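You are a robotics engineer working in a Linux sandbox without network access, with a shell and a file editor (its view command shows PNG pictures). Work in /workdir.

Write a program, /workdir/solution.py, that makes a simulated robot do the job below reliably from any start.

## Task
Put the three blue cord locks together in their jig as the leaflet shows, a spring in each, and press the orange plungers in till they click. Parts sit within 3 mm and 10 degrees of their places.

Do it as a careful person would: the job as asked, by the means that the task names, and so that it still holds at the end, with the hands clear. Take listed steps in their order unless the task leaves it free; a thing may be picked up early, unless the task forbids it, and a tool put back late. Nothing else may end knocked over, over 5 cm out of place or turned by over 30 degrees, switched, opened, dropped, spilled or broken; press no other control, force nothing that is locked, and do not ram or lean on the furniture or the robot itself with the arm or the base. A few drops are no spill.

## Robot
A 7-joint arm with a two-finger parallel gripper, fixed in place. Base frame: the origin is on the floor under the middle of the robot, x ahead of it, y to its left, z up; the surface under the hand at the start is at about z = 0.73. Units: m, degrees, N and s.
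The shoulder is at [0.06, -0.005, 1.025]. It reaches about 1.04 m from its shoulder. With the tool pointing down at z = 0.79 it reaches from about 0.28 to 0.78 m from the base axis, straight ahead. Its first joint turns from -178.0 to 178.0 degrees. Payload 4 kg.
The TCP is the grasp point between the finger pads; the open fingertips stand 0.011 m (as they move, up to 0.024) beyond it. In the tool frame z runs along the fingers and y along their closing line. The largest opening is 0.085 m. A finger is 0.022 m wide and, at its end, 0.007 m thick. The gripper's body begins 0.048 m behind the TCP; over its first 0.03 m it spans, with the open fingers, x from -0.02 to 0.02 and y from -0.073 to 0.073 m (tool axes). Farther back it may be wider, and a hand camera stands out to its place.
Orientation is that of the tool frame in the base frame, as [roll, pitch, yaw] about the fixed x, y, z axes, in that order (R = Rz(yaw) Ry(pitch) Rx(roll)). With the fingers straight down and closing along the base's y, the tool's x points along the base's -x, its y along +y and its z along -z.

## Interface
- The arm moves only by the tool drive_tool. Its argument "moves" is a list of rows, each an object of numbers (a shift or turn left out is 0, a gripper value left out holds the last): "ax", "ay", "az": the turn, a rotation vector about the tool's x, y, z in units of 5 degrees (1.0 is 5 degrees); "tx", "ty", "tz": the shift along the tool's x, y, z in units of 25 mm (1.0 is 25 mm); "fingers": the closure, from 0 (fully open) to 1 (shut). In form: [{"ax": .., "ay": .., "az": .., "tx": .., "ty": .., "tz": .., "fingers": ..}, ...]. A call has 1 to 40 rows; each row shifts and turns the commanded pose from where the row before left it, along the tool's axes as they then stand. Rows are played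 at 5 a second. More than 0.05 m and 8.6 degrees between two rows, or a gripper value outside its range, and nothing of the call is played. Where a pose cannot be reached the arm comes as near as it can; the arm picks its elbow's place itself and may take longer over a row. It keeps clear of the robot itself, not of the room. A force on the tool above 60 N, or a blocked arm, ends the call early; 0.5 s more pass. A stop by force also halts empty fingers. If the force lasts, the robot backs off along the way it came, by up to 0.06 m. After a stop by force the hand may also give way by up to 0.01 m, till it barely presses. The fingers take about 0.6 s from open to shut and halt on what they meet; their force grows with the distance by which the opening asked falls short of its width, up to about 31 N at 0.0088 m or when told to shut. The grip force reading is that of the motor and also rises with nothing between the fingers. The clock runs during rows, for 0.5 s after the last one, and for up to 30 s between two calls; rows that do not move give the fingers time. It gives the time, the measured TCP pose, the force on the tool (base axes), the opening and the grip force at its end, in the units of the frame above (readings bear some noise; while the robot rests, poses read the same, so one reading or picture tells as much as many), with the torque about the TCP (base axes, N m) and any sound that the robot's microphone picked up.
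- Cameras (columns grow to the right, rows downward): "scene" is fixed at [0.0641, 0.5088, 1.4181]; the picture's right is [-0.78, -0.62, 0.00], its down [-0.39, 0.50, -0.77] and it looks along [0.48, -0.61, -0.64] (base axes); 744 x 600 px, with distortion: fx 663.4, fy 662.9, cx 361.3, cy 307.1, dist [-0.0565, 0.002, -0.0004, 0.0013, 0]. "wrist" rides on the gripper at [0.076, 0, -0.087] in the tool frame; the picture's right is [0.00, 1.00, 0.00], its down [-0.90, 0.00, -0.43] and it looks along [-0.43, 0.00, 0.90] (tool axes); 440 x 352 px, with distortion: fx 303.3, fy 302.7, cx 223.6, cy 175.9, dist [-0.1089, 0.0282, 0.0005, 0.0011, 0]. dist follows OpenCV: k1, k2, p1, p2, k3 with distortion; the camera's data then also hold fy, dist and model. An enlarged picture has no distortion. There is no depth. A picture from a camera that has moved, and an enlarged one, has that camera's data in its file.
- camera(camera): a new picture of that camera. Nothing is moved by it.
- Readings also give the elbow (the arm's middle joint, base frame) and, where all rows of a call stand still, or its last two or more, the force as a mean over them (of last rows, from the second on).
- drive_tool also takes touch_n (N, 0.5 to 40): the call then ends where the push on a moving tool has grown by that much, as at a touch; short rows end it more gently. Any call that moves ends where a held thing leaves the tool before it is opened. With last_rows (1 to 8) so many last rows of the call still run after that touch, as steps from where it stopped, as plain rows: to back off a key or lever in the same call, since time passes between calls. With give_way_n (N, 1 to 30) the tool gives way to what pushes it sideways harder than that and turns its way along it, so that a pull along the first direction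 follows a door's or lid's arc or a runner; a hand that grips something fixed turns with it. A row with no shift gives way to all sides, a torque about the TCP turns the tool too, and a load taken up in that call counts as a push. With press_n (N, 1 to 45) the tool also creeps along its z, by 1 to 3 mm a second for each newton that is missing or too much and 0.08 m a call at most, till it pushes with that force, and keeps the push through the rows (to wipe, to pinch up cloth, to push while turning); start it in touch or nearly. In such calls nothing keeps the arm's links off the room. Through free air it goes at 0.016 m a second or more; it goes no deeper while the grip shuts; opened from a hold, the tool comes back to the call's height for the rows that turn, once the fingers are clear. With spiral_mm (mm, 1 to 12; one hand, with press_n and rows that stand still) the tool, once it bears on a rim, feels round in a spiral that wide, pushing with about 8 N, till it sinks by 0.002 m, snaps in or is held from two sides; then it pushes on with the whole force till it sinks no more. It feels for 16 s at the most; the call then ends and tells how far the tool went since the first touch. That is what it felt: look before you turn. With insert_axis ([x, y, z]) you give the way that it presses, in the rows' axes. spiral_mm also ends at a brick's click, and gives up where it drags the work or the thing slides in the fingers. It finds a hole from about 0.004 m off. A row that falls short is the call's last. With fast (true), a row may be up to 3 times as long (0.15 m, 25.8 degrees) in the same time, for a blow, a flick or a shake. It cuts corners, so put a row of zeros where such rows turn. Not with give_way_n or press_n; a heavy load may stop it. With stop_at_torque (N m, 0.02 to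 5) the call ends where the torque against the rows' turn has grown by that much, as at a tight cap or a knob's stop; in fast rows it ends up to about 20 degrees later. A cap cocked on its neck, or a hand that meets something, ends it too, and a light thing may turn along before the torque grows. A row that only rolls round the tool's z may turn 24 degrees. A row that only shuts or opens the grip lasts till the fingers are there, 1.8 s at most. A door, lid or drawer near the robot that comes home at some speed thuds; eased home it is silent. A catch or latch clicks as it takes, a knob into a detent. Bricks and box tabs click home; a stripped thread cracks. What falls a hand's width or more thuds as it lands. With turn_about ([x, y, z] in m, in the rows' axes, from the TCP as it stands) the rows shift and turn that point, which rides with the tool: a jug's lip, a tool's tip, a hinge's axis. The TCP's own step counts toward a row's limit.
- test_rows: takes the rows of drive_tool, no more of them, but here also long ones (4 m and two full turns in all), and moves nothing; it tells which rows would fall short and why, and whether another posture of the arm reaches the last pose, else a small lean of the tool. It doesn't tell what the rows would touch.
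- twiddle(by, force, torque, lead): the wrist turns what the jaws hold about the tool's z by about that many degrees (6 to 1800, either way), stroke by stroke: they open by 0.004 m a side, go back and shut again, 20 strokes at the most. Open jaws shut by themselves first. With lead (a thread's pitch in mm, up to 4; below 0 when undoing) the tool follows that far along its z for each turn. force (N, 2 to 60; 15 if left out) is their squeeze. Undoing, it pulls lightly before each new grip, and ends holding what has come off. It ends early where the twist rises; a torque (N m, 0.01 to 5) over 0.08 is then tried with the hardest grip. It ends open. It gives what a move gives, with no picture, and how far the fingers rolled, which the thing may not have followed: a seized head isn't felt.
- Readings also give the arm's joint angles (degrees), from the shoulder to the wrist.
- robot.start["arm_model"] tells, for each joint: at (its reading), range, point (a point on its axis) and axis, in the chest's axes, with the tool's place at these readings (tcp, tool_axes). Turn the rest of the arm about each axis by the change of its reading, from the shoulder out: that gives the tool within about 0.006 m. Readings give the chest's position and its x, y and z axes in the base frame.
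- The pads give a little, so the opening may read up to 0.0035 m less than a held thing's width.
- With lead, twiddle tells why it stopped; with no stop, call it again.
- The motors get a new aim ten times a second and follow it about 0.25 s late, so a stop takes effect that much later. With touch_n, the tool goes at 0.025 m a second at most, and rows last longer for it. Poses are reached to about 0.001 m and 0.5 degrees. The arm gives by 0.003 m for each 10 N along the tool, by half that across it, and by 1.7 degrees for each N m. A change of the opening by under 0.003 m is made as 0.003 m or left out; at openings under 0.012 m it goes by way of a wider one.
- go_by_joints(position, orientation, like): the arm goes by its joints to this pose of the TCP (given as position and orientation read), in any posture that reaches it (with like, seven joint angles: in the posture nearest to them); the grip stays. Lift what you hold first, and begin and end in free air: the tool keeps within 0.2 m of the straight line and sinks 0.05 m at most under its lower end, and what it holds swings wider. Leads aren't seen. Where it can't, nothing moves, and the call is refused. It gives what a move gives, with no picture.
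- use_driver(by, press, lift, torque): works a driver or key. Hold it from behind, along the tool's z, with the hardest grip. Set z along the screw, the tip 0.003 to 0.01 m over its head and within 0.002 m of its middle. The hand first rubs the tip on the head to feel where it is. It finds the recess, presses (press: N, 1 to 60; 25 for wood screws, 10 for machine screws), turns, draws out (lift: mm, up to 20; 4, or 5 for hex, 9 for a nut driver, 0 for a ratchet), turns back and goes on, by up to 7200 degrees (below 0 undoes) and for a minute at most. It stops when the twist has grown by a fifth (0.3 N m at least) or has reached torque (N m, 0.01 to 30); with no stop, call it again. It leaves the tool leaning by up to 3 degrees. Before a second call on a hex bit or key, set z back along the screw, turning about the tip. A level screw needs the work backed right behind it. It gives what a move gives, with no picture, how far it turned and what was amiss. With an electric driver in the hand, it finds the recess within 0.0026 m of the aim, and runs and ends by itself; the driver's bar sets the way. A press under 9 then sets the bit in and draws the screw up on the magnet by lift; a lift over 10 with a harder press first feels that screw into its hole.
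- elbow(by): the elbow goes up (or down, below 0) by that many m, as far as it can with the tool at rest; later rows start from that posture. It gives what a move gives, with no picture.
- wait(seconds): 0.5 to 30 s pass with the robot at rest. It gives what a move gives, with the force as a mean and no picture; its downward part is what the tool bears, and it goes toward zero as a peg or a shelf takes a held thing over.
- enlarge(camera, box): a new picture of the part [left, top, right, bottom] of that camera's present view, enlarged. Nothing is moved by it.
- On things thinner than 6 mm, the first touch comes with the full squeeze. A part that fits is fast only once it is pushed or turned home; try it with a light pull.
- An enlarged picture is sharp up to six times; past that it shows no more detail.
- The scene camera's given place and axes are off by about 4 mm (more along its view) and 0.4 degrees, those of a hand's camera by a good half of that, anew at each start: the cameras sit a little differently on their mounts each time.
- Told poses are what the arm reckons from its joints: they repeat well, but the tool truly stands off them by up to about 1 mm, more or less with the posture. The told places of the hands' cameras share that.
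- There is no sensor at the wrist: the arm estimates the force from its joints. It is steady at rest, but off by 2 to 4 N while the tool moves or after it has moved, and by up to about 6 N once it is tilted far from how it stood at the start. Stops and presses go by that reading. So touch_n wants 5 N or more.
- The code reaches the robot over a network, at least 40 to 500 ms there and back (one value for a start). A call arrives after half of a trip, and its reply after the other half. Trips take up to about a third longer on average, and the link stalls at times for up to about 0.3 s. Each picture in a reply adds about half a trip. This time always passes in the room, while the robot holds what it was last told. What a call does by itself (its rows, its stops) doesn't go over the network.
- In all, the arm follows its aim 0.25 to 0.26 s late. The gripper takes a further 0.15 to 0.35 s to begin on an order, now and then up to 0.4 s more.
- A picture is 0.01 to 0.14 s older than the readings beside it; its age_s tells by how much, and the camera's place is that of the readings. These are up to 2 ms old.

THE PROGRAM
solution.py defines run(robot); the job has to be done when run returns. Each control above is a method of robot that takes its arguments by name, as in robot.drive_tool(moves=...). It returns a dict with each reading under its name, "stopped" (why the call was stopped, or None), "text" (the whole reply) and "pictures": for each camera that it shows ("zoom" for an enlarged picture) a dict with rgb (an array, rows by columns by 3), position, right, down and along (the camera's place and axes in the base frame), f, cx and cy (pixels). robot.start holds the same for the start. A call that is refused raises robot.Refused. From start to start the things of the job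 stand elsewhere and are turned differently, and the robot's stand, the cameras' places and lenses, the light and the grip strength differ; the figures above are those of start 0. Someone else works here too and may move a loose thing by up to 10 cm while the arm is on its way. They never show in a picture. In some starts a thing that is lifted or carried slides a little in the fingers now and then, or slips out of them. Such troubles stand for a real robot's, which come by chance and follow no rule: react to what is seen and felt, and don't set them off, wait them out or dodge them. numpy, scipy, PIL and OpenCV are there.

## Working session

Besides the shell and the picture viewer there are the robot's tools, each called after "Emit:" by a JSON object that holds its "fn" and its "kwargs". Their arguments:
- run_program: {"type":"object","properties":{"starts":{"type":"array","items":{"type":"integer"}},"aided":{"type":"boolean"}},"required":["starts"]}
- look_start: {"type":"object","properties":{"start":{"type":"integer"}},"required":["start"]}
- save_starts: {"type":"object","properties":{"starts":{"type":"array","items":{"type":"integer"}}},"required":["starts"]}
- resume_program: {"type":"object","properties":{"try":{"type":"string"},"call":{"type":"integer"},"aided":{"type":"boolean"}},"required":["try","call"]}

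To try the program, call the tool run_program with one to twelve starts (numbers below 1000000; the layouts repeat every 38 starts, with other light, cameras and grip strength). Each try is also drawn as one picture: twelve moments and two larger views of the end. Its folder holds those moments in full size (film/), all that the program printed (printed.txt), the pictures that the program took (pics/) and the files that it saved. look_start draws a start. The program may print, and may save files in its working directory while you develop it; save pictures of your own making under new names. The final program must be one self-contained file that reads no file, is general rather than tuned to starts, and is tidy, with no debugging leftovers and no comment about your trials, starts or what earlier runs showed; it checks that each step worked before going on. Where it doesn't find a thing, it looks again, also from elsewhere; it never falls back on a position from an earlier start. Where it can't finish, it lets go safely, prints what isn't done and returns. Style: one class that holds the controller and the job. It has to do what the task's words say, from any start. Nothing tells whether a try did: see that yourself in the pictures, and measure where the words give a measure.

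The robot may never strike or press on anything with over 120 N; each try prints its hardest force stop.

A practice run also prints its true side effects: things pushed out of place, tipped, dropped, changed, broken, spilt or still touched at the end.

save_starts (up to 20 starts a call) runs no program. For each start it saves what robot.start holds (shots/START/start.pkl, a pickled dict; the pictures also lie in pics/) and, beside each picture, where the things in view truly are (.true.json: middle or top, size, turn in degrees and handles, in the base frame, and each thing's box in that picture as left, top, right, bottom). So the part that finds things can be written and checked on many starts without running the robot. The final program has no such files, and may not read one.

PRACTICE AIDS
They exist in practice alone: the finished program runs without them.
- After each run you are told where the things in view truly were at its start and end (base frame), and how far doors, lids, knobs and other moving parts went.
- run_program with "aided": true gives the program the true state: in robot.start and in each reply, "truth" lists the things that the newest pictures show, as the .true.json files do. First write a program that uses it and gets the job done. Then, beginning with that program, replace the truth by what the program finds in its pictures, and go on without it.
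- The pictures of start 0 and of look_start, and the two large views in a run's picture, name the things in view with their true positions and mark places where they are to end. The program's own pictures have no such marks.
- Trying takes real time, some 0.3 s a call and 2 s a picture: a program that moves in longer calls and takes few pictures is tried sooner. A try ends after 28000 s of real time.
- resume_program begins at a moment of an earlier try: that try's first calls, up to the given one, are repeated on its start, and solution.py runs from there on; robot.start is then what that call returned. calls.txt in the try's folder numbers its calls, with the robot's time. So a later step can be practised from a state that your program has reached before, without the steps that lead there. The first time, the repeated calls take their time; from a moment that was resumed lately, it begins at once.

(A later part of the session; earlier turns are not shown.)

View /tmp/m.png

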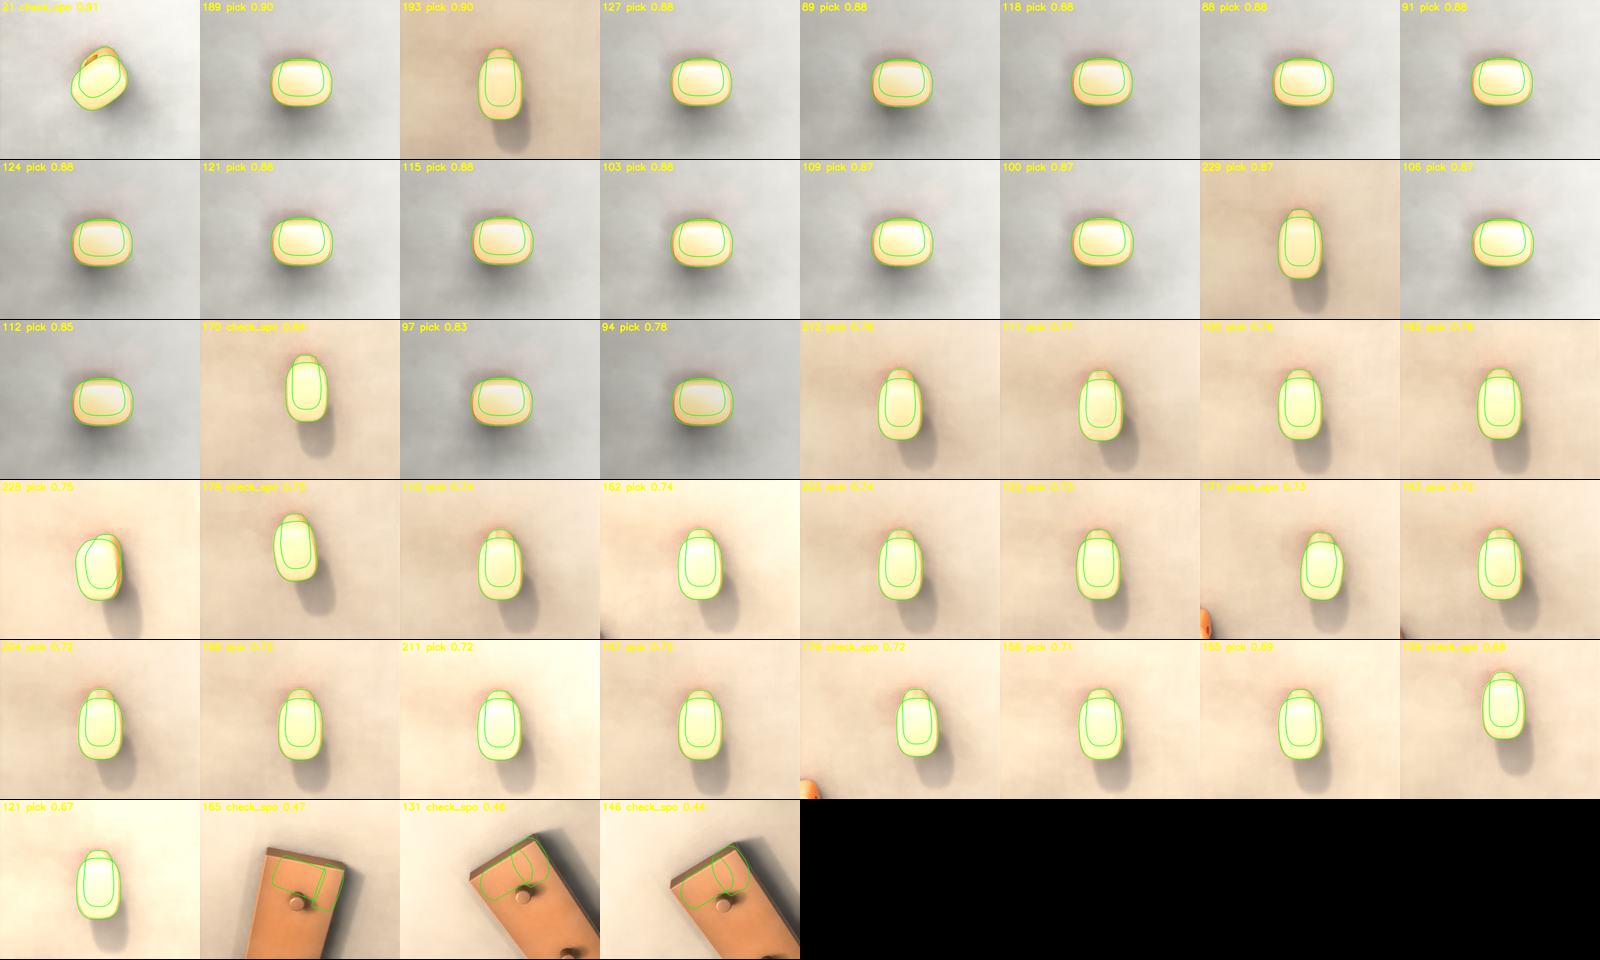

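```bash
cd /workdir; ls; wc -l src/*.py job.py; cat dev/build.sh; ls runs 2>/dev/null | tail -5; ls -d */ 
```

```text
__pycache__
dev
job.py
pics
runs
shots
solution.py
solution_fallback.py
src
start0
   151 src/a_base.py
   335 src/b_vision.py
   166 src/c_survey.py
   164 src/d_arm.py
   870 src/e_job.py
  1686 job.py
  3372 total
#!/bin/sh
cd /workdir; cat src/*.py > job.py
026_start29
026_start32
026_start33
026_start37
026_start6
__pycache__/
dev/
pics/
runs/
shots/
src/
start0/
```

```bash
cd /workdir; cat src/a_base.py src/b_vision.py
```

```text
"""Puts three barrel cord locks together in their jig: barrels, then springs, then plungers.

Lengths are in mm and angles in degrees, in the robot's base frame. A pose is a 4 x 4 matrix.
A part's own frame has its origin under the middle of its foot, z along its axis and x along
the wide side of its oval section.
"""
import re
from collections import Counter
from functools import lru_cache, partial
from itertools import product
from types import SimpleNamespace as Record

import cv2
import numpy as np
from scipy.optimize import least_squares
from scipy.spatial.transform import Rotation

X, Y, Z = np.eye(3)

# The work.
TABLE = 730.0
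PLATE = TABLE + 8.0
SOCKET_PITCH = 55.0
SOCKET_DEPTH = 12.0
KINDS = ("barrel", "spring", "plunger")
HEIGHT = {"barrel": 36.0, "spring": 16.0, "plunger": 32.0}
SEAT = {"barrel": PLATE, "spring": PLATE + 3.0, "plunger": PLATE + 19.5}
RIM = PLATE + HEIGHT["barrel"]
LEAFLET_WIDTH, LEAFLET_HEIGHT, LEAFLET_SLOPE = 420.0, 265.0, np.tan(np.radians(60))

# The robot.
SHOULDER = np.array([60.0, -5.0, 1025.0])
UPPER_ARM, FOREARM, WRIST_TO_TCP = 420.8, 314.3, 309.5
WRIST_REACH = 733.0
FINGERTIP = 24.0
FULL_OPENING = 85.0

# Maps of the table have cells of 1 mm, with x along their rows.
MAP_CORNER, MAP_SHAPE = np.array([100.0, -700.0]), (1400, 1100)


# ---------------------------------------------------------------------------------------------
# Geometry
# ---------------------------------------------------------------------------------------------

def wrap(angle, period=360.0):
    return (angle + period / 2) % period - period / 2


def heading(vector):
    return np.degrees(np.arctan2(vector[1], vector[0]))


def unit(vector):
    return vector / max(np.linalg.norm(vector), 1e-9)


def turn(vector):
    """Rotation matrix of a rotation vector."""
    return cv2.Rodrigues(np.radians(np.asarray(vector, float)))[0]


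def pose_of(position=(0, 0, 0), axes=np.eye(3)):
    pose = np.eye(4)
    pose[:3, :3], pose[:3, 3] = axes, position
    return pose


def shifted(pose, shift):
    return pose_of(pose[:3, 3] + shift, pose[:3, :3])


def carried(pose, points):
    return np.asarray(points, float) @ pose[:3, :3].T + pose[:3, 3]


def tool_axes(yaw, tilt=0.0):
    """Yaw is the heading of the camera's side; a positive tilt swings the fingertips that way."""
    return turn(yaw * Z) @ np.diag([1.0, -1.0, -1.0]) @ turn(tilt * Y)


def yaw_and_tilt(pose):
    return heading(pose[:3, 1]) + 90, np.degrees(np.arctan2(pose[2, 0], -pose[2, 2]))


def crossing(first, second):
    """Where the second of two rays (origin, direction) comes nearest to the first, and by how much it misses."""
    lengths = np.linalg.lstsq(np.c_[first[1], -second[1]], second[0] - first[0], rcond=None)[0]
    point = second[0] + lengths[1] * second[1]
    return point, np.linalg.norm(first[0] + lengths[0] * first[1] - point)


def oval(a, b, z, power=2.8):
    """Points round a level superellipse with the half axes a and b."""
    angle = np.arange(64) * np.pi / 32
    c, s = np.cos(angle), np.sin(angle)
    radius = (np.abs(c / a) ** power + np.abs(s / b) ** power) ** (-1 / power)
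    return np.c_[radius * c, radius * s, np.full(64, float(z))]


def loft(*sections):
    return np.vstack([oval(*section) for section in sections])


def box(x, y, z, step=1e3):
    """Points on the faces of a box, at most `step` apart."""
    ticks = [np.linspace(*span, int(np.ceil(abs(span[1] - span[0]) / step)) + 1) for span in (x, y, z)]
    grid = np.array(list(product(*ticks)))
    return grid[((grid == grid.min(0)) | (grid == grid.max(0))).any(1)]


def coil(phase):
    """Centre line of a spring's wire: six turns, the outer two closed."""
    turns = np.linspace(0, 6, 145)
    angle = np.radians(360 * turns + phase)
    return np.c_[5.45 * np.cos(angle), 5.45 * np.sin(angle), np.interp(turns, [0, 1, 5, 6], [0.5, 1.6, 14.4, 15.5])]


# Each thing as a list of convex solids.
SOLIDS = {
    "barrel": [loft((12.4, 9, 0), (12.9, 9.5, 0.5), (12.9, 9.5, 35.5), (12.4, 9, 36))],
    "spring": [loft((6, 6, 0, 2), (6, 6, 16, 2))],
    "plunger": [loft((8.5, 5.2, 0), (10, 6.7, 1.8), (10, 6.7, 22.6)),
                loft((13.15, 9.5, 22), (13.15, 9.5, 29.5), (11.55, 7.9, 31.6), (2, 1.4, 32))],
    "socket": [loft((17.15, 13.7, 0), (17.15, 13.7, SOCKET_DEPTH))],
    "seated barrel": [loft((12.9, 9.5, 11), (12.9, 9.5, 35.5), (12.4, 9, 36))],
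}
SOLIDS["seated plunger"] = SOLIDS["plunger"][1:]
POINTS = {kind: np.vstack(solids) for kind, solids in SOLIDS.items()}

# The ways in which a part can rest: the turn from upright, and after what yaw it looks the same.
RESTS = {
    "barrel": [(0 * X, 180), (90 * X, 180), (90 * Y, 180)],
    "spring": [(0 * X, 1), (90 * X, 180)],
    "plunger": [(0 * X, 180), (180 * X, 180), (82 * X, 360), (82 * Y, 360)],
}


def middle(kind, pose):
    return carried(pose, POINTS[kind][:, 2].max() / 2 * Z)


def resting(kind, axes, xy, ground):
    """Pose of a part so turned, with its middle over `xy` and its lowest point on the ground."""
    foot = np.asarray(xy)[:2] - axes[:2, 2] * HEIGHT[kind] / 2
    return pose_of([*foot, ground - (POINTS[kind] @ axes[2]).min()], axes)


def end_for_end(kind, pose):
    return pose @ pose_of(HEIGHT[kind] * Z, turn(180 * X))


# ---------------------------------------------------------------------------------------------
# Pictures
# ---------------------------------------------------------------------------------------------

# The least score of a fit that counts as having seen the thing.
SURE = {"barrel": 0.58, "spring": 0.67, "plunger": 0.52, "socket": 0.6}


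def view_of(picture):
    """An undistorted picture as a view: its pixels, its camera's pose and its lens matrix."""
    u, _, vt = np.linalg.svd(np.array([picture["right"], picture["down"], picture["along"]]).T)
    lens = np.array([[picture["f"], 0, picture["cx"]], [0, picture["f"], picture["cy"]], [0, 0, 1.0]])
    camera = pose_of(1000 * np.asarray(picture["position"]), u @ vt)
    return Record(rgb=np.asarray(picture["rgb"], np.float32), camera=camera, lens=lens)


def project(view, points):
    rays = (points - view.camera[:3, 3]) @ view.camera[:3, :3] @ view.lens.T
    return rays[..., :2] / np.maximum(rays[..., 2:], 1.0)


def on_level(view, pixel, z):
    """Where the ray through a pixel meets a level plane."""
    ray = view.camera[:3, :3] @ np.linalg.solve(view.lens, [*pixel, 1.0])
    return view.camera[:3, 3] + ray * (z - view.camera[2, 3]) / ray[2]


def scale_at(view, point):
    """Pixels per mm."""
    return view.lens[0, 0] / ((point - view.camera[:3, 3]) @ view.camera[:3, 2])


def rescaled(view, point, scale):
    """The view resampled to so many pixels per mm at a point."""
    factor = scale / scale_at(view, point)
    rgb = cv2.resize(view.rgb, None, fx=factor, fy=factor,
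                     interpolation=cv2.INTER_AREA if factor < 1 else cv2.INTER_CUBIC)
    resize = np.array([[factor, 0, (factor - 1) / 2], [0, factor, (factor - 1) / 2], [0, 0, 1]])
    return Record(rgb=rgb, camera=view.camera, lens=resize @ view.lens)


def from_above(view, image, z):
    """An image of the view laid on the level z of the map; NaN where it doesn't reach."""
    plane = np.c_[X, Y, np.array([*MAP_CORNER, z]) - view.camera[:3, 3]]
    return cv2.warpPerspective(image.astype(np.float32), view.lens @ view.camera[:3, :3].T @ plane, MAP_SHAPE[::-1],
                               flags=cv2.INTER_LINEAR | cv2.WARP_INVERSE_MAP, borderValue=np.nan)


def sample(image, pixels):
    pixels = np.asarray(pixels, np.float32).reshape(len(pixels), -1, 2)
    return cv2.remap(image, pixels, None, cv2.INTER_LINEAR, borderValue=np.nan)


def blur(image, sigma):
    return cv2.GaussianBlur(image, (0, 0), sigma)


def gradient(image):
    return np.dstack([cv2.Sobel(image, cv2.CV_32F, 1, 0), cv2.Sobel(image, cv2.CV_32F, 0, 1)])


def disc(radius):
    return cv2.getStructuringElement(cv2.MORPH_ELLIPSE, (2 * int(radius) + 1,) * 2)


def grown(mask, radius):
    return cv2.dilate(mask.astype(np.uint8), disc(radius)) > 0


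def filled(shape, outlines):
    """Mask of the convex hulls of some sets of pixels."""
    mask = np.zeros(shape[:2], np.uint8)
    for pixels in outlines:
        cv2.fillConvexPoly(mask, cv2.convexHull(np.round(8 * pixels).astype(np.int32)), 1, shift=3)
    return mask > 0


def silhouette(view, solids):
    return filled(view.rgb.shape, [project(view, points) for points in solids])


def placed(kind, pose):
    return [carried(pose, points) for points in SOLIDS[kind]]


def peaks(score, radius, least):
    """Local maxima as (value, column, row), the highest first."""
    highest = cv2.dilate(score, np.ones((2 * radius + 1,) * 2, np.uint8))
    rows, columns = np.nonzero((score >= highest) & (score > least))
    return sorted(zip(score[rows, columns], columns, rows), reverse=True)


def tints(view):
    """Log ratios of red and of green to blue, with the light's own cast taken off."""
    logs = np.log(blur(view.rgb, 0.8) + 10)
    ratios = logs[..., :2] - logs[..., 2:]
    plain = (np.abs(ratios) < 0.4).all(-1) & (view.rgb.max(-1) < 250)
    return np.moveaxis(ratios - (np.median(ratios[plain], axis=0) if plain.any() else 0), -1, 0)


def colour_mask(view, kind):
    """Pixels of the colour of a barrel or of a plunger, whose top sunlight can bleach to cream."""
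    if kind == "socket":
        return view.rgb.mean(2) < np.percentile(view.rgb, 25)
    red, green = tints(view)
    if kind.endswith("barrel"):
        return (red < -0.3) & (green < -0.15)
    orange = (red > 0.85) & (green > 0.2 * red) & (green < 0.75 * red)
    return orange | (view.rgb[..., 0] > 243) & (view.rgb[..., 2] < 205) & (red > 0.1)


def contrasts(view, kind):
    """Images that are high on that kind of thing and low around it: in plain light, in glare and in shade."""
    weights = {"barrel": [-0.5, -0.5, 1], "plunger": [1, 0, -0.75], "socket": [-0.33, -0.33, -0.33]}
    images = [view.rgb @ np.float32(weights[kind.split()[-1]])]
    if kind.endswith("plunger"):
        red, green, blue = cv2.split(view.rgb)
        images += [1.5 * np.maximum(green, 225), 30 * np.log((red + 15) / (blue + 15))]
    return [blur(image, 1.0) for image in images]


def outline(view, kind, pose, hidden):
    """Points along a thing's visible outline (in its own frame), with their normals in the picture."""
    points, normals = [], []
    solids = [project(view, solid) for solid in placed(kind, pose)]
    for i, (solid, pixels) in enumerate(zip(SOLIDS[kind], solids)):
        a = cv2.convexHull(pixels.astype(np.float32), returnPoints=False).ravel()
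        b = np.roll(a, -1)
        edges = pixels[b] - pixels[a]
        lengths = np.linalg.norm(edges, axis=1) + 1e-9
        ends = np.cumsum(lengths)
        along = (np.arange(120) + 0.5) / 120 * ends[-1]
        k = np.searchsorted(ends, along)
        t = ((ends[k] - along) / lengths[k])[:, None]
        spots = pixels[a[k]] * t + pixels[b[k]] * (1 - t)
        normal = edges[k][:, ::-1] * [1, -1] / lengths[k, None]
        normal *= np.sign(((spots - pixels.mean(0)) * normal).sum(1))[:, None]
        covered = hidden | filled(hidden.shape, solids[:i] + solids[i + 1:])
        free = sample(covered.astype(np.float32), spots + 2 * normal)[:, 0] == 0
        points.append((solid[a[k]] * t + solid[b[k]] * (1 - t))[free])
        normals.append(normal[free])
    return np.vstack(points), np.vstack(normals)


def edge_offsets(images, pixels, normals, reach):
    """How far out along each normal one of the images falls most steeply, and how steeply."""
    steps = np.arange(-reach - 1.5, reach + 1.6, 0.5)
    profiles = np.array([sample(image, pixels[:, None] + steps[:, None] * normals[:, None]) for image in images])
    fall = np.nan_to_num(profiles[..., :-2] - profiles[..., 2:]).max(0)
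    best = fall[:, 1:-1].argmax(1) + 1
    before, top, after = (fall[np.arange(len(fall)), best + i] for i in (-1, 0, 1))
    fine = np.clip((before - after) / 2 / np.minimum(before - 2 * top + after, -1e-6), -1, 1)
    return steps[best + 1] + fine / 2, top


def fit_outline(view, kind, guess, slack, axes=np.eye(3), hidden=None, reach=3.0):
    """Refines a pose by the thing's outline.

    `slack` tells how far the guess may be off: three shifts along `axes` and three turns about them.
    The fit's score is the share of the outline that lies on an edge; what lies in glare counts half.
    """
    images = contrasts(view, kind)
    hidden = np.zeros(images[0].shape, bool) if hidden is None else hidden
    glare = np.float32(~grown(view.rgb[..., 1] < 245, 3))
    pivot = carried(guess, POINTS[kind].mean(0))
    scale, slack = scale_at(view, pivot), np.array([*slack, 0.15])

    def pose_at(state):
        rotation = turn(axes @ state[3:6])
        return pose_of(pivot + axes @ state[:3] - rotation @ pivot, rotation) @ guess

    state, score = np.zeros(7), 0.0
    for width in reach * np.array([1, 1, 0.7, 0.5, 0.3, 0.2, 0.2]):
        pose = pose_at(state)
        points, normals = outline(view, kind, pose, hidden)
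        if len(points) < 25:
            return Record(pose=guess, score=0.0)
        pixels = project(view, carried(pose, points))
        offsets, steepness = edge_offsets(images, pixels, normals, max(width, 0.8) * scale)
        misses = offsets / scale - state[6]
        trust = np.clip(steepness / max(0.3 * np.percentile(steepness, 75), 1.5), 0, 1) ** 2
        slopes = [((project(view, carried(pose_at(state + 0.01 * step), points)) - pixels) * normals).sum(1)
                  for step in np.eye(7)[:6]]
        slopes = np.c_[np.array(slopes).T * 100 / scale, np.ones(len(points))]
        change = np.zeros(7)
        for _ in range(5):
            spread = max(width / 4, 0.15)
            weights = trust / (spread ** 2 + (misses - slopes @ change) ** 2) / 6
            change = np.linalg.solve(slopes.T * weights @ slopes + np.diag(slack ** -2),
                                     slopes.T * weights @ misses - state / slack ** 2)
        state = state + change
        on_edge = trust * np.exp(-((misses - slopes @ change) / 0.45) ** 2)
        score = float(np.mean(np.fmax(on_edge, 0.5 * sample(glare, pixels)[:, 0])))
    return Record(pose=pose_at(state), score=score)


def slide_template(view, image, kind, guess, draw, reach, method=cv2.TM_CCORR):
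    """Slides the drawing of a part over the image; the best pose on the guess's level and its score."""
    centre = middle(kind, guess)
    scale, pixels = scale_at(view, centre), project(view, carried(guess, POINTS[kind]))
    border = (1.0 if kind == "spring" else 3.0) * scale
    low, high = np.floor(pixels.min(0) - border).astype(int), np.ceil(pixels.max(0) + border).astype(int)
    start = np.maximum(low - int(reach * scale), 0)
    stop = np.maximum(high + int(reach * scale), 0)
    window = image[start[1]:stop[1], start[0]:stop[0]]
    if (np.array(window.shape[1::-1]) < high - low).any():
        return Record(pose=guess, score=0.0)
    template = draw(lambda points: project(view, carried(guess, points)) - low, (high - low)[::-1])
    _, score, _, corner = cv2.minMaxLoc(cv2.matchTemplate(window, template, method))
    found = on_level(view, project(view, centre) + start + corner - low, centre[2])
    return Record(pose=shifted(guess, found - centre), score=score)


def match_shape(view, kind, guesses, reach):
    """Each guess moved to where its silhouette best fits the edges and the colour, the best first."""
    def draw(to_pixels, shape):
        inside = filled(shape, [to_pixels(solid) for solid in SOLIDS[kind]]).astype(np.float32)
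        rim = gradient(blur(inside, 0.8))
        return np.dstack([0.7 * rim / np.linalg.norm(rim, axis=2).sum(), 0.3 * inside / inside.sum()])

    view = rescaled(view, middle(kind, guesses[0]), 2.0)
    edges, *others = [gradient(image) for image in contrasts(view, kind)]
    for other in others:
        edges = np.where((other ** 2).sum(2, keepdims=True) > (edges ** 2).sum(2, keepdims=True), other, edges)
    edges /= np.linalg.norm(edges, axis=2, keepdims=True) + 15
    image = np.dstack([edges, colour_mask(view, kind).astype(np.float32)])
    return sorted((slide_template(view, image, kind, guess, draw, reach) for guess in guesses),
                  key=lambda fit: -fit.score)


COIL_SCALE = 4.0  # pixels per mm at which springs are matched


def grain(grey):
    """Direction and clarity of the fine lines in an image, whether they are bright or dark."""
    gx, gy = cv2.split(gradient(blur(grey, 0.2 * COIL_SCALE) - blur(grey, 0.6 * COIL_SCALE)))
    tensor = blur(np.dstack([gx * gx - gy * gy, 2 * gx * gy, gx * gx + gy * gy]), 0.4 * COIL_SCALE)
    return tensor[..., :2] / (tensor[..., 2] + 0.1 * cv2.blur(tensor[..., 2], (25, 25)) + 400)[..., None]


def match_coil(view, guesses, reach, hidden=None):
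    """Each guess moved to where the drawn wire of a spring best matches the picture, the best first."""
    def draw(to_pixels, shape):
        canvas = np.zeros(2 * np.array(shape), np.uint8)
        line = np.round((2 * to_pixels(wire) + 0.5) * 16).astype(np.int32)
        cv2.polylines(canvas, [line], False, 255, int(1.4 * COIL_SCALE), cv2.LINE_AA, 4)
        return grain(cv2.resize(canvas, None, fx=0.5, fy=0.5, interpolation=cv2.INTER_AREA).astype(np.float32))

    wire = coil(0)
    view = rescaled(view, middle("spring", guesses[0]), COIL_SCALE)
    image = grain(view.rgb.mean(2))
    if hidden is not None:
        image[cv2.resize(hidden.astype(np.uint8), image.shape[1::-1]) > 0] = 0
    image += 1e-3
    fits = [slide_template(view, image, "spring", guess, draw, reach, cv2.TM_CCORR_NORMED) for guess in guesses]
    return sorted(fits, key=lambda fit: -fit.score)


def spun(pose, step):
    """A spring's pose turned round its own axis in steps."""
    return [pose @ pose_of(axes=turn(angle * Z)) for angle in range(0, 360, step)]


def tipped(kind, pose, rotation):
    """A pose turned about the part's middle by a rotation vector in the base frame."""
    centre = middle(kind, pose)
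    return pose_of(centre - turn(rotation) @ centre, turn(rotation)) @ pose


def find_shape(view, kind, guesses, reach, slack, axes=np.eye(3), hidden=None):
    """The best of some guesses, moved by up to `reach` and then refined by the outline."""
    rough = match_shape(view, kind, guesses, reach)[0]
    fit = fit_outline(view, kind, rough.pose, slack, axes, hidden)
    return Record(pose=fit.pose, score=(fit.score + rough.score) / 2)


def find_coil(view, guesses, reach, tips, hidden=None):
    """The best of some guesses for a spring, moved by up to `reach` and then tried with small turns."""
    fit = match_coil(view, [pose for guess in guesses for pose in spun(guess, 90)], reach, hidden)[0]
    fit = match_coil(view, spun(fit.pose, 30), 3, hidden)[0]
    for tip in tips:
        poses = [tipped("spring", fit.pose, step * tip) for step in (-3, -2, -1, 1, 2, 3)]
        best = match_coil(view, [pose @ pose_of(axes=turn(spin * Z)) for pose in poses for spin in (-20, 0, 20)],
                          3, hidden)[0]
        fit = best if best.score > fit.score + 0.015 else fit
    return fit


def find_resting(view, kind, xy, ground, reach, hidden=None):
    """The pose of a part that rests on the ground within `reach` of `xy`, however it stands or lies."""
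    fits = []
    for tip, period in RESTS[kind]:
        guesses = [resting(kind, turn(yaw * Z) @ turn(tip), xy, ground) for yaw in range(0, period, 15)]
        if kind == "spring":
            fits.append(find_coil(view, guesses, reach, [3 * Z] if tip.any() else [], hidden))
        else:
            fits.append(find_shape(view, kind, guesses, reach, [3, 3, 0.3, 0.3, 0.3, 15], hidden=hidden))
    best = max(fits, key=lambda fit: fit.score + 0.04 * (fit is fits[0]))
    if kind != "spring" and best.score < 0.8:
        leaning = [find_shape(view, kind, [fit.pose], 3, [3, 3, 3, 20, 20, 20], hidden=hidden) for fit in fits]
        best = max([best, *leaning], key=lambda fit: fit.score + 0.08 * (fit is best))
    if kind == "barrel" and not mouth_first(view, best.pose):
        best.pose = end_for_end(kind, best.pose)
    inside = silhouette(view, placed(kind, best.pose))
    if hidden is not None and (inside & hidden).sum() > 0.35 * inside.sum():
        best.score = 0.0
    if kind == "plunger" and best.score < 0.76 and not holds_orange(view, inside):
        best.score = 0.0
    return best


def colour_covered(view, kind, pose):
    """The pixels of a part's colour in its silhouette, less the others there."""
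    return (2 * colour_mask(view, kind)[silhouette(view, placed(kind, pose))] - 1).sum()


def holds_orange(view, inside):
    """Whether a part of a view has the strong colour of a plunger, which wood and sunlight lack."""
    return inside.any() and np.percentile(tints(view)[0][inside], 97) > 0.7


def mouth_first(view, pose):
    """Whether the z of a barrel's pose points to its mouth, and not to its closed end."""
    blue = contrasts(view, "barrel")[0]

    def level(points):
        return np.median(np.nan_to_num(sample(blue, project(view, carried(pose, points)))))

    if pose[2, 2] > 0.7:
        return level(oval(5, 3, 36)) < 0.75 * level(oval(11.5, 8.2, 36))
    side = 9.3 * Y * np.sign((view.camera[:3, 3] - pose[:3, 3]) @ pose[:3, 1])
    cord_hole = oval(2.5, 2.5, 0)[:, [0, 2, 1]] + side
    return level(cord_hole + 26 * Z) < level(cord_hole + 10 * Z)
```

```bash
cd /workdir; cat src/c_survey.py src/d_arm.py
```

```text
# ---------------------------------------------------------------------------------------------
# The table as a whole
# ---------------------------------------------------------------------------------------------

def cells(points):
    """Map coordinates (column, row) of points."""
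    return np.asarray(points)[..., :2] - MAP_CORNER


def map_value(table_map, points):
    column, row = np.moveaxis(np.clip(cells(points) + 0.5, 0, np.array(MAP_SHAPE[::-1]) - 1).astype(int), -1, 0)
    return table_map[row, column]


def mean_of(layers):
    """Mean of some maps over those that reach each cell; NaN where none does."""
    total, count = np.zeros(MAP_SHAPE, np.float32), np.zeros(MAP_SHAPE, np.float32)
    for layer in layers:
        total += np.nan_to_num(layer)
        count += np.isfinite(layer)
    return total / np.where(count > 0, count, np.nan)


def stacked(heights, solids):
    """A height map with some solids put on it."""
    heights = heights.copy()
    for solid in solids:
        np.maximum(heights, np.float32(solid[:, 2].max()), out=heights, where=filled(MAP_SHAPE, [cells(solid)]))
    return heights


def room_map(free):
    """How far each cell is from the nearest one that isn't free."""
    return cv2.distanceTransform(free.astype(np.uint8), cv2.DIST_L2, 5)


def socket_pose(jig, index):
    return jig @ pose_of((index - 1) * SOCKET_PITCH * X)


def jig_solids(jig):
    plate = [carried(jig, box((-82, 82), (-27, 27), (-8, 0))), carried(jig, box((-105, 105), (-12, 12), (-8, -2)))]
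    return plate + [placed("socket", socket_pose(jig, index))[0] for index in range(3)]


def jig_candidates(views):
    """Poses at which three dark rings stand in a row, the likeliest first."""
    radius = np.hypot(*np.mgrid[-22:23, -22:23])
    ring = blur(((radius > 10.5) & (radius < 16.5)).astype(np.float32), 1.5)
    score = np.zeros(MAP_SHAPE, np.float32)
    for view in views:
        dark = from_above(view, -np.log(view.rgb.mean(2) + 20), PLATE + 8)
        unseen, dark = grown(np.isnan(dark), 18), np.nan_to_num(dark, nan=-5.0)
        spread = np.sqrt(np.abs(cv2.blur(dark ** 2, ring.shape) - cv2.blur(dark, ring.shape) ** 2) + 0.01)
        match = cv2.filter2D(dark, -1, ring - ring.mean()) / (ring.size * ring.std() * spread)
        score = np.maximum(score, np.where(unseen, 0, match))
    near = cv2.dilate(score, np.ones((7, 7), np.uint8))
    yaws = np.arange(0, 180, 2)
    arms = SOCKET_PITCH * np.c_[np.cos(np.radians(yaws)), np.sin(np.radians(yaws))]
    found = []
    for value, *cell in peaks(score, 12, 0.25)[:60]:
        ends = [np.nan_to_num(sample(image, cell + side * arms)[:, 0]) for image in (near, score) for side in (-1, 1)]
        worth = np.minimum(np.minimum(ends[0], ends[1]), value) + 0.1 * (ends[2] + ends[3])
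        found.append((worth.max(), pose_of([*(MAP_CORNER + cell), PLATE], turn(yaws[worth.argmax()] * Z))))
    return [pose for worth, pose in sorted(found, key=lambda entry: -entry[0]) if worth > 0.25]


def find_socket(view, pose, reach):
    """The middle of a socket near a pose, or None. Its distance is left free, as the camera's place may be off."""
    fit = find_shape(view, "socket", [pose], reach, [3, 3, 6, 0.3, 0.3, 3], hidden=view.hidden)
    centre = on_level(view, project(view, middle("socket", fit.pose)), middle("socket", pose)[2])
    return centre if fit.score > SURE["socket"] else None


def socket_sights(views, jig, mount, reach):
    """(index, view, middle) for each of some (index, view) that shows its socket, with the camera so mounted."""
    sights = []
    for index, view in views:
        view.camera = view.told @ mount
        sights.append((index, view, find_socket(view, socket_pose(jig, index), reach)))
    return [sight for sight in sights if sight[2] is not None]


def fit_mount(sights, jig):
    """The camera's mount and the jig's pose that best agree with sights of the sockets."""
    def poses(state):
        return pose_of(state[:3], turn(state[3:6])), jig @ pose_of([*state[6:8], 0], turn(state[8] * Z))

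    def misses(state):
        mount, moved = poses(state)
        errors = []
        for index, view, centre in sights:
            tried = Record(camera=view.told @ mount, lens=view.lens)
            error = project(tried, middle("socket", socket_pose(moved, index))) - project(view, centre)
            errors += list(error / scale_at(view, centre) / 0.5)
        return np.r_[errors, state[:3] / [1.5, 1.5, 3], state[3:6] / 0.2]

    return poses(least_squares(misses, np.zeros(9), loss="soft_l1").x)


def find_leaflet(views, jig):
    """Pose of the middle of the leaflet's foot, a long dark-to-bright edge behind the jig; x points back."""
    back = jig[:3, 1] * np.sign(jig[:3, 1] @ (jig[:3, 3] - SHOULDER))
    slopes = (gradient(blur(from_above(view, np.log(view.rgb.mean(2) + 20), TABLE), 1.5)) @ np.float32(back[:2])
              for view in views)
    rise = cv2.dilate(np.nan_to_num(mean_of(np.clip(slope / 0.3, -1, 1) for slope in slopes)), np.ones((3, 3)))
    across, along = np.meshgrid(np.arange(60.0, 300), np.arange(-500.0, 500), indexing="ij")
    best, foot = 0.35, None
    for yaw in np.arange(-30, 30.1, 0.5):
        frame = pose_of([*jig[:2, 3], TABLE], turn((heading(back) + yaw) * Z))
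        strip = np.nan_to_num(sample(rise, cells(carried(frame, np.dstack([across, along, 0 * along])))))
        _, value, _, (column, row) = cv2.minMaxLoc(cv2.blur(strip, (int(LEAFLET_WIDTH), 1)))
        if value > best:
            best, foot = value, frame @ pose_of([across[row, column], along[row, column], 0])
    return foot


def leaflet_solid(foot):
    half, depth = LEAFLET_WIDTH / 2 + 12, LEAFLET_HEIGHT / LEAFLET_SLOPE
    profile = [(-4, 0), (depth - 4, LEAFLET_HEIGHT), (depth + 40, 0)]
    return carried(foot, [(x, y, z) for x, z in profile for y in (-half, half)])


def leaflet_heights(foot):
    """Height map of the leaflet and of the stores that stand beside it, farther back."""
    columns, rows = np.meshgrid(np.arange(MAP_SHAPE[1]), np.arange(MAP_SHAPE[0]))
    x, y = np.moveaxis((np.dstack([columns, rows]) + MAP_CORNER - foot[:2, 3]) @ foot[:2, :2], -1, 0)
    foot_line = np.where(np.abs(y) < LEAFLET_WIDTH / 2 + 12, -4, 50)
    return (TABLE + np.clip((x - foot_line) * LEAFLET_SLOPE, 0, LEAFLET_HEIGHT) + 70 * (x > 90)).astype(np.float32)


def glints(view, hidden):
    """Map of fine detail that runs in more than one direction, as a spring's does."""
    hidden = ~(from_above(view, hidden, TABLE + 8) == 0)
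    slope = np.nan_to_num(gradient(blur(from_above(view, np.log(view.rgb.mean(2) + 30), TABLE + 8), 0.7)))
    gx, gy = cv2.split(slope * ~hidden[..., None])
    xx, yy, xy = cv2.split(blur(np.dstack([gx * gx, gy * gy, gx * gy]), 4))
    return np.where(hidden, np.nan, np.sqrt(np.abs((xx + yy) / 2 - np.hypot((xx - yy) / 2, xy))))


def read_table(views, jig):
    """What wide views show: the table's bare and its cluttered places, and spots that may be parts."""
    layers = {name: [] for name in ("tint", "glint", "barrel", "plunger")}
    for view in views:
        red, green = tints(view)
        colours = {kind: grown(~grown(~colour_mask(view, kind), 1), 1) for kind in ("barrel", "plunger")}
        images = {"tint": np.clip(np.maximum(red, green - np.minimum(red, 0)), 0, 0.5), **colours}
        for name, image in images.items():
            layers[name].append((view, np.where(view.hidden, np.nan, image)))
        scale = scale_at(view, on_level(view, np.array(view.hidden.shape[::-1]) / 2, TABLE))
        busy = grown(view.hidden | colours["barrel"] | colours["plunger"], 4 * scale)
        layers["glint"].append((view, busy | grown(silhouette(view, jig_solids(jig)), 3 * scale)))

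    tint = mean_of(from_above(view, image, TABLE + 12) for view, image in layers["tint"])
    glint = np.nan_to_num(np.exp(mean_of(np.log(glints(view, busy) + 0.01) for view, busy in layers["glint"])))
    tinted = ~grown(~grown(tint > 0.2, 3), 3)
    clutter = grown(~grown(~tinted, 16), 24) & tinted
    scores = {"spring": glint}
    for kind in ("barrel", "plunger"):
        share = mean_of(from_above(view, image, TABLE + 22) for view, image in layers[kind])
        scores[kind] = blur(np.nan_to_num(share), 7)
    spots = [Record(kind=kind, xy=MAP_CORNER + cell, strength=value) for kind in KINDS
             for value, *cell in peaks(scores[kind], 10, 0.15 if kind == "spring" else 0.06)]
    return Record(bare=(tint < 0.13) & (glint < 0.15), clutter=clutter, spots=spots)


# ---------------------------------------------------------------------------------------------
# The arm and the hand
# ---------------------------------------------------------------------------------------------

def wrist_of(pose):
    return pose[:3, 3] - WRIST_TO_TCP * pose[:3, 2]


def bearing(point):
    """Heading of a point as seen from the shoulder."""
    return heading(np.asarray(point)[:2] - SHOULDER[:2])


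def awkwardness(points):
    """How far points on the table lie outside the ring in which the hand can turn and tilt freely."""
    return np.maximum(np.abs(np.linalg.norm(points[..., :2] - SHOULDER[:2], axis=-1) - 520) - 130, 0)


def reachable(pose, spare=0.0):
    """Whether the arm gets to a pose with its elbow up and its joints clear of their stops."""
    arm = wrist_of(pose) - SHOULDER
    length = np.linalg.norm(arm)
    if not 290 + spare < length < WRIST_REACH - spare or np.hypot(*arm[:2]) < 200:
        return False
    droop = np.arccos((length ** 2 + FOREARM ** 2 - UPPER_ARM ** 2) / (2 * length * FOREARM))
    elbow_axis = unit(np.cross(Z, arm))
    forearm = turn(np.degrees(droop) * elbow_axis) @ arm / length
    hand_axis = unit(np.cross(forearm, pose[:3, 2]))
    twist, bend, roll = np.degrees(np.arccos(np.clip(
        [hand_axis @ elbow_axis, forearm @ pose[:3, 2], -hand_axis @ pose[:3, 1]], -1, 1)))
    return twist < 100 and 18 < bend < 112 and roll < 160 - spare


def within_reach(pose):
    """The pose, drawn level toward the shoulder if the arm is too short for it."""
    x, y, z = wrist_of(pose) - SHOULDER
    excess = np.hypot(x, y) - np.sqrt(max((WRIST_REACH - 0.5) ** 2 - z ** 2, 0))
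    return shifted(pose, -max(excess, 0) * unit(np.array([x, y, 0])))


def finger_boxes(inner, outer):
    """Boxes (x, y and z spans) of the fingers, as their faces move between two half openings."""
    one = [((-11, 11), (inner, outer + 7), (-14, FINGERTIP)), ((-11, 11), (outer, outer + 13.5), (-14, 18)),
           ((-14, 14), (outer, outer + 31), (-27, -11))]
    return one + [(x, (-y[1], -y[0]), z) for x, y, z in one]


@lru_cache(maxsize=None)
def hand_points(closed, opened):
    """Points on the hand in the tool's frame, for all openings between two."""
    body = [((-20, 20), (-45, 45), (-80, -25)), ((-14, 14), (-73, 73), (-85, -48)), ((-40, 40), (-40, 40), (-145, -85)),
            ((-55, -32), (-20, 20), (-120, -82)), ((40, 98), (-14, 14), (-116, -83)),
            ((-46, 78), (-47, 47), (-165, -141)), ((-46, 46), (-46, 46), (-350, -165))]
    return np.vstack([box(*spans, step=5) for spans in finger_boxes(closed / 2, opened / 2)]
                     + [box(*spans, step=24) for spans in body])


def headroom(heights, pose, points):
    """How far a pose could sink before these points of the hand met the height map."""
    points = carried(pose, points)
    return (points[:, 2] - map_value(heights, points)).min()


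def between(start, goal, step):
    """Poses on the straight way from one pose to another, without the first."""
    rotation = Rotation.from_matrix(goal[:3, :3] @ start[:3, :3].T).as_rotvec(degrees=True)
    shift = goal[:3, 3] - start[:3, 3]
    count = int(max(np.linalg.norm(shift) / step, np.linalg.norm(rotation) / 8)) + 1
    return [pose_of(start[:3, 3] + t * shift, turn(t * rotation) @ start[:3, :3])
            for t in np.arange(1, count + 1) / count]


def swing(start, start_yaw, goal):
    """Poses from one to another, with the wrist going straight and the hand turning within its stops."""
    (yaw, tilt), start_tilt = yaw_and_tilt(goal), yaw_and_tilt(start)[1]
    yaw = bearing(wrist_of(goal)) + wrap(yaw - bearing(wrist_of(goal)))
    dip = min(abs(yaw - start_yaw) / 120, 1)
    poses = []
    for t in np.linspace(0, 1, 2 + int(abs(yaw - start_yaw) / 5 + abs(tilt - start_tilt) / 4
                                       + np.linalg.norm(goal[:3, 3] - start[:3, 3]) / 22)):
        lean = (start_tilt + t * (tilt - start_tilt)) * (1 - 0.7 * dip * np.sin(np.pi * t))
        axes = tool_axes(start_yaw + t * (yaw - start_yaw), lean)
        position = (1 - t) * wrist_of(start) + t * wrist_of(goal) + WRIST_TO_TCP * axes[:, 2]
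        poses.append(pose_of([*position[:2], (1 - t) * start[2, 3] + t * goal[2, 3]], axes))
    return poses


# Where the pads take each part: a stretch of its axis, and how far the fingertips go down it.
GRIP_LINE = {"barrel": (8.0, 36.0), "spring": (0.0, 16.0), "plunger": (21.5, 30.5)}
GRIP_DEPTH = {"barrel": 12.0, "spring": 9.0, "plunger": 8.5}
PAD_MARKS = np.array([[0, 0, FINGERTIP], [15, 0, 0], [0, 15, 0]])  # points by which grasps are compared


def lean_of(axis, yaw):
    """The tilt at which a hand with that yaw points straight down a part's axis."""
    return np.degrees(np.arctan2(-axis @ turn(yaw * Z)[:, 0], axis[2]))


def closings(kind, pose):
    """The yaws with which the hand can close on a part, as (yaw, the part's width, whether on its flats)."""
    if kind != "spring":
        lines = [(pose[:3, 1], 19, True), (pose[:3, 0], 26, False)]
    elif abs(pose[2, 2]) > 0.97:
        lines = [(turn(yaw * Z)[:, 0], 12, True) for yaw in range(0, 180, 15)]
    else:
        lines = [(unit(np.cross(Z, pose[:3, 2])), 12, True)]
    if abs(pose[2, 2]) < 0.25:
        lines.append((pose[:3, 2], HEIGHT[kind], False))
    return [(heading(line) + side, width, flats) for line, width, flats in lines if abs(line[2]) < 0.5
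            for side in (-90, 90)]


def next_leans(kind, lean):
    """The leans at which a part may be put down again, each with what that costs."""
    if abs(lean) < 25:
        return [(0.0, 0.0)]
    flat = np.sign(lean) * (82.0 if kind == "plunger" else 90.0)
    if abs(lean) > 135:
        return [(flat, 0.0), (-flat, 0.0), (np.sign(lean) * 180.0, 8.0)]
    return [(0.0, 0.0), (flat, 8.0)] + [(np.sign(lean) * 10.0, 0.3)] * (kind == "spring")


def grasps(kind, pose, heights, gap):
    """The ways to take a part with so much room beside each pad.

    A grasp is `direct` if the part can go from it into the jig; otherwise the part is to be put down
    with the lean `rest` and taken again.
    """
    ends = [pose, end_for_end(kind, pose)] if kind == "spring" else [pose]
    for part, (yaw, width, flats) in ((part, closing) for part in ends for closing in closings(kind, part)):
        hand = hand_points(width, width + 2 * gap)
        if width == HEIGHT[kind]:  # by its two ends, to be laid down elsewhere
            lean, rests = 90.0, [(90.0, 10.0)]
            line = middle(kind, part) + np.linspace(-4, 4, 29)[:, None] * Z
        else:
            lean = lean_of(part[:3, 2], yaw)
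            rests = next_leans(kind, lean)
            line = carried(part, np.linspace(*GRIP_LINE[kind], 29)[:, None] * Z)
        if kind == "spring" and abs(lean) > 110:
            continue
        top = line[:, 2].max()
        centre = line[line[:, 2] > top - GRIP_DEPTH[kind]].mean(0)
        offsets = (0, -4, 4, -8, 8) if abs(lean) < 25 else range(-16, 17, 2)
        for tilt, offset in product(range(-45, 50, 5) if abs(lean) > 25 else range(-40, 50, 10), offsets):
            axes = tool_axes(yaw, tilt)
            tip = np.array([*centre[:2], top - GRIP_DEPTH[kind]]) + offset * turn(yaw * Z)[:, 0]
            tool = pose_of(tip - FINGERTIP * axes[:, 2], axes)
            tool[2, 3] -= min(headroom(heights, tool, hand) - 1.2, 0)
            x, _, z = carried(np.linalg.inv(tool), line).T
            hold = np.clip(np.minimum(11 - np.abs(x), FINGERTIP - z) / 2.5, 0, 1).mean() * np.ptp(GRIP_LINE[kind])
            if hold < 1.5 or not reachable(tool, 4) or not reachable(shifted(tool, 45 * Z), 4):
                continue
            for rest, cost in rests:
                change = wrap(rest - lean)
                down = -tool_axes(yaw, tilt + change)[2]
                body = carried(np.linalg.inv(tool) @ part, POINTS[kind])
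                if abs(tilt + change) > 55 or (hand @ down).max() > (body @ down).max() - 1:
                    continue
                direct = flats and tilt == 0 and abs(lean) < 5 and hold > 0.45 * GRIP_DEPTH[kind]
                cost += (5 * (not direct) + (not flats) + max(abs(tilt), abs(tilt + change)) / 40 + abs(offset) / 12
                         + 6 * max(0, 1 - hold / (0.85 * GRIP_DEPTH[kind])))
                yield Record(tool=tool, part=part, width=width, gap=gap, direct=direct, rest=rest, cost=cost)
```

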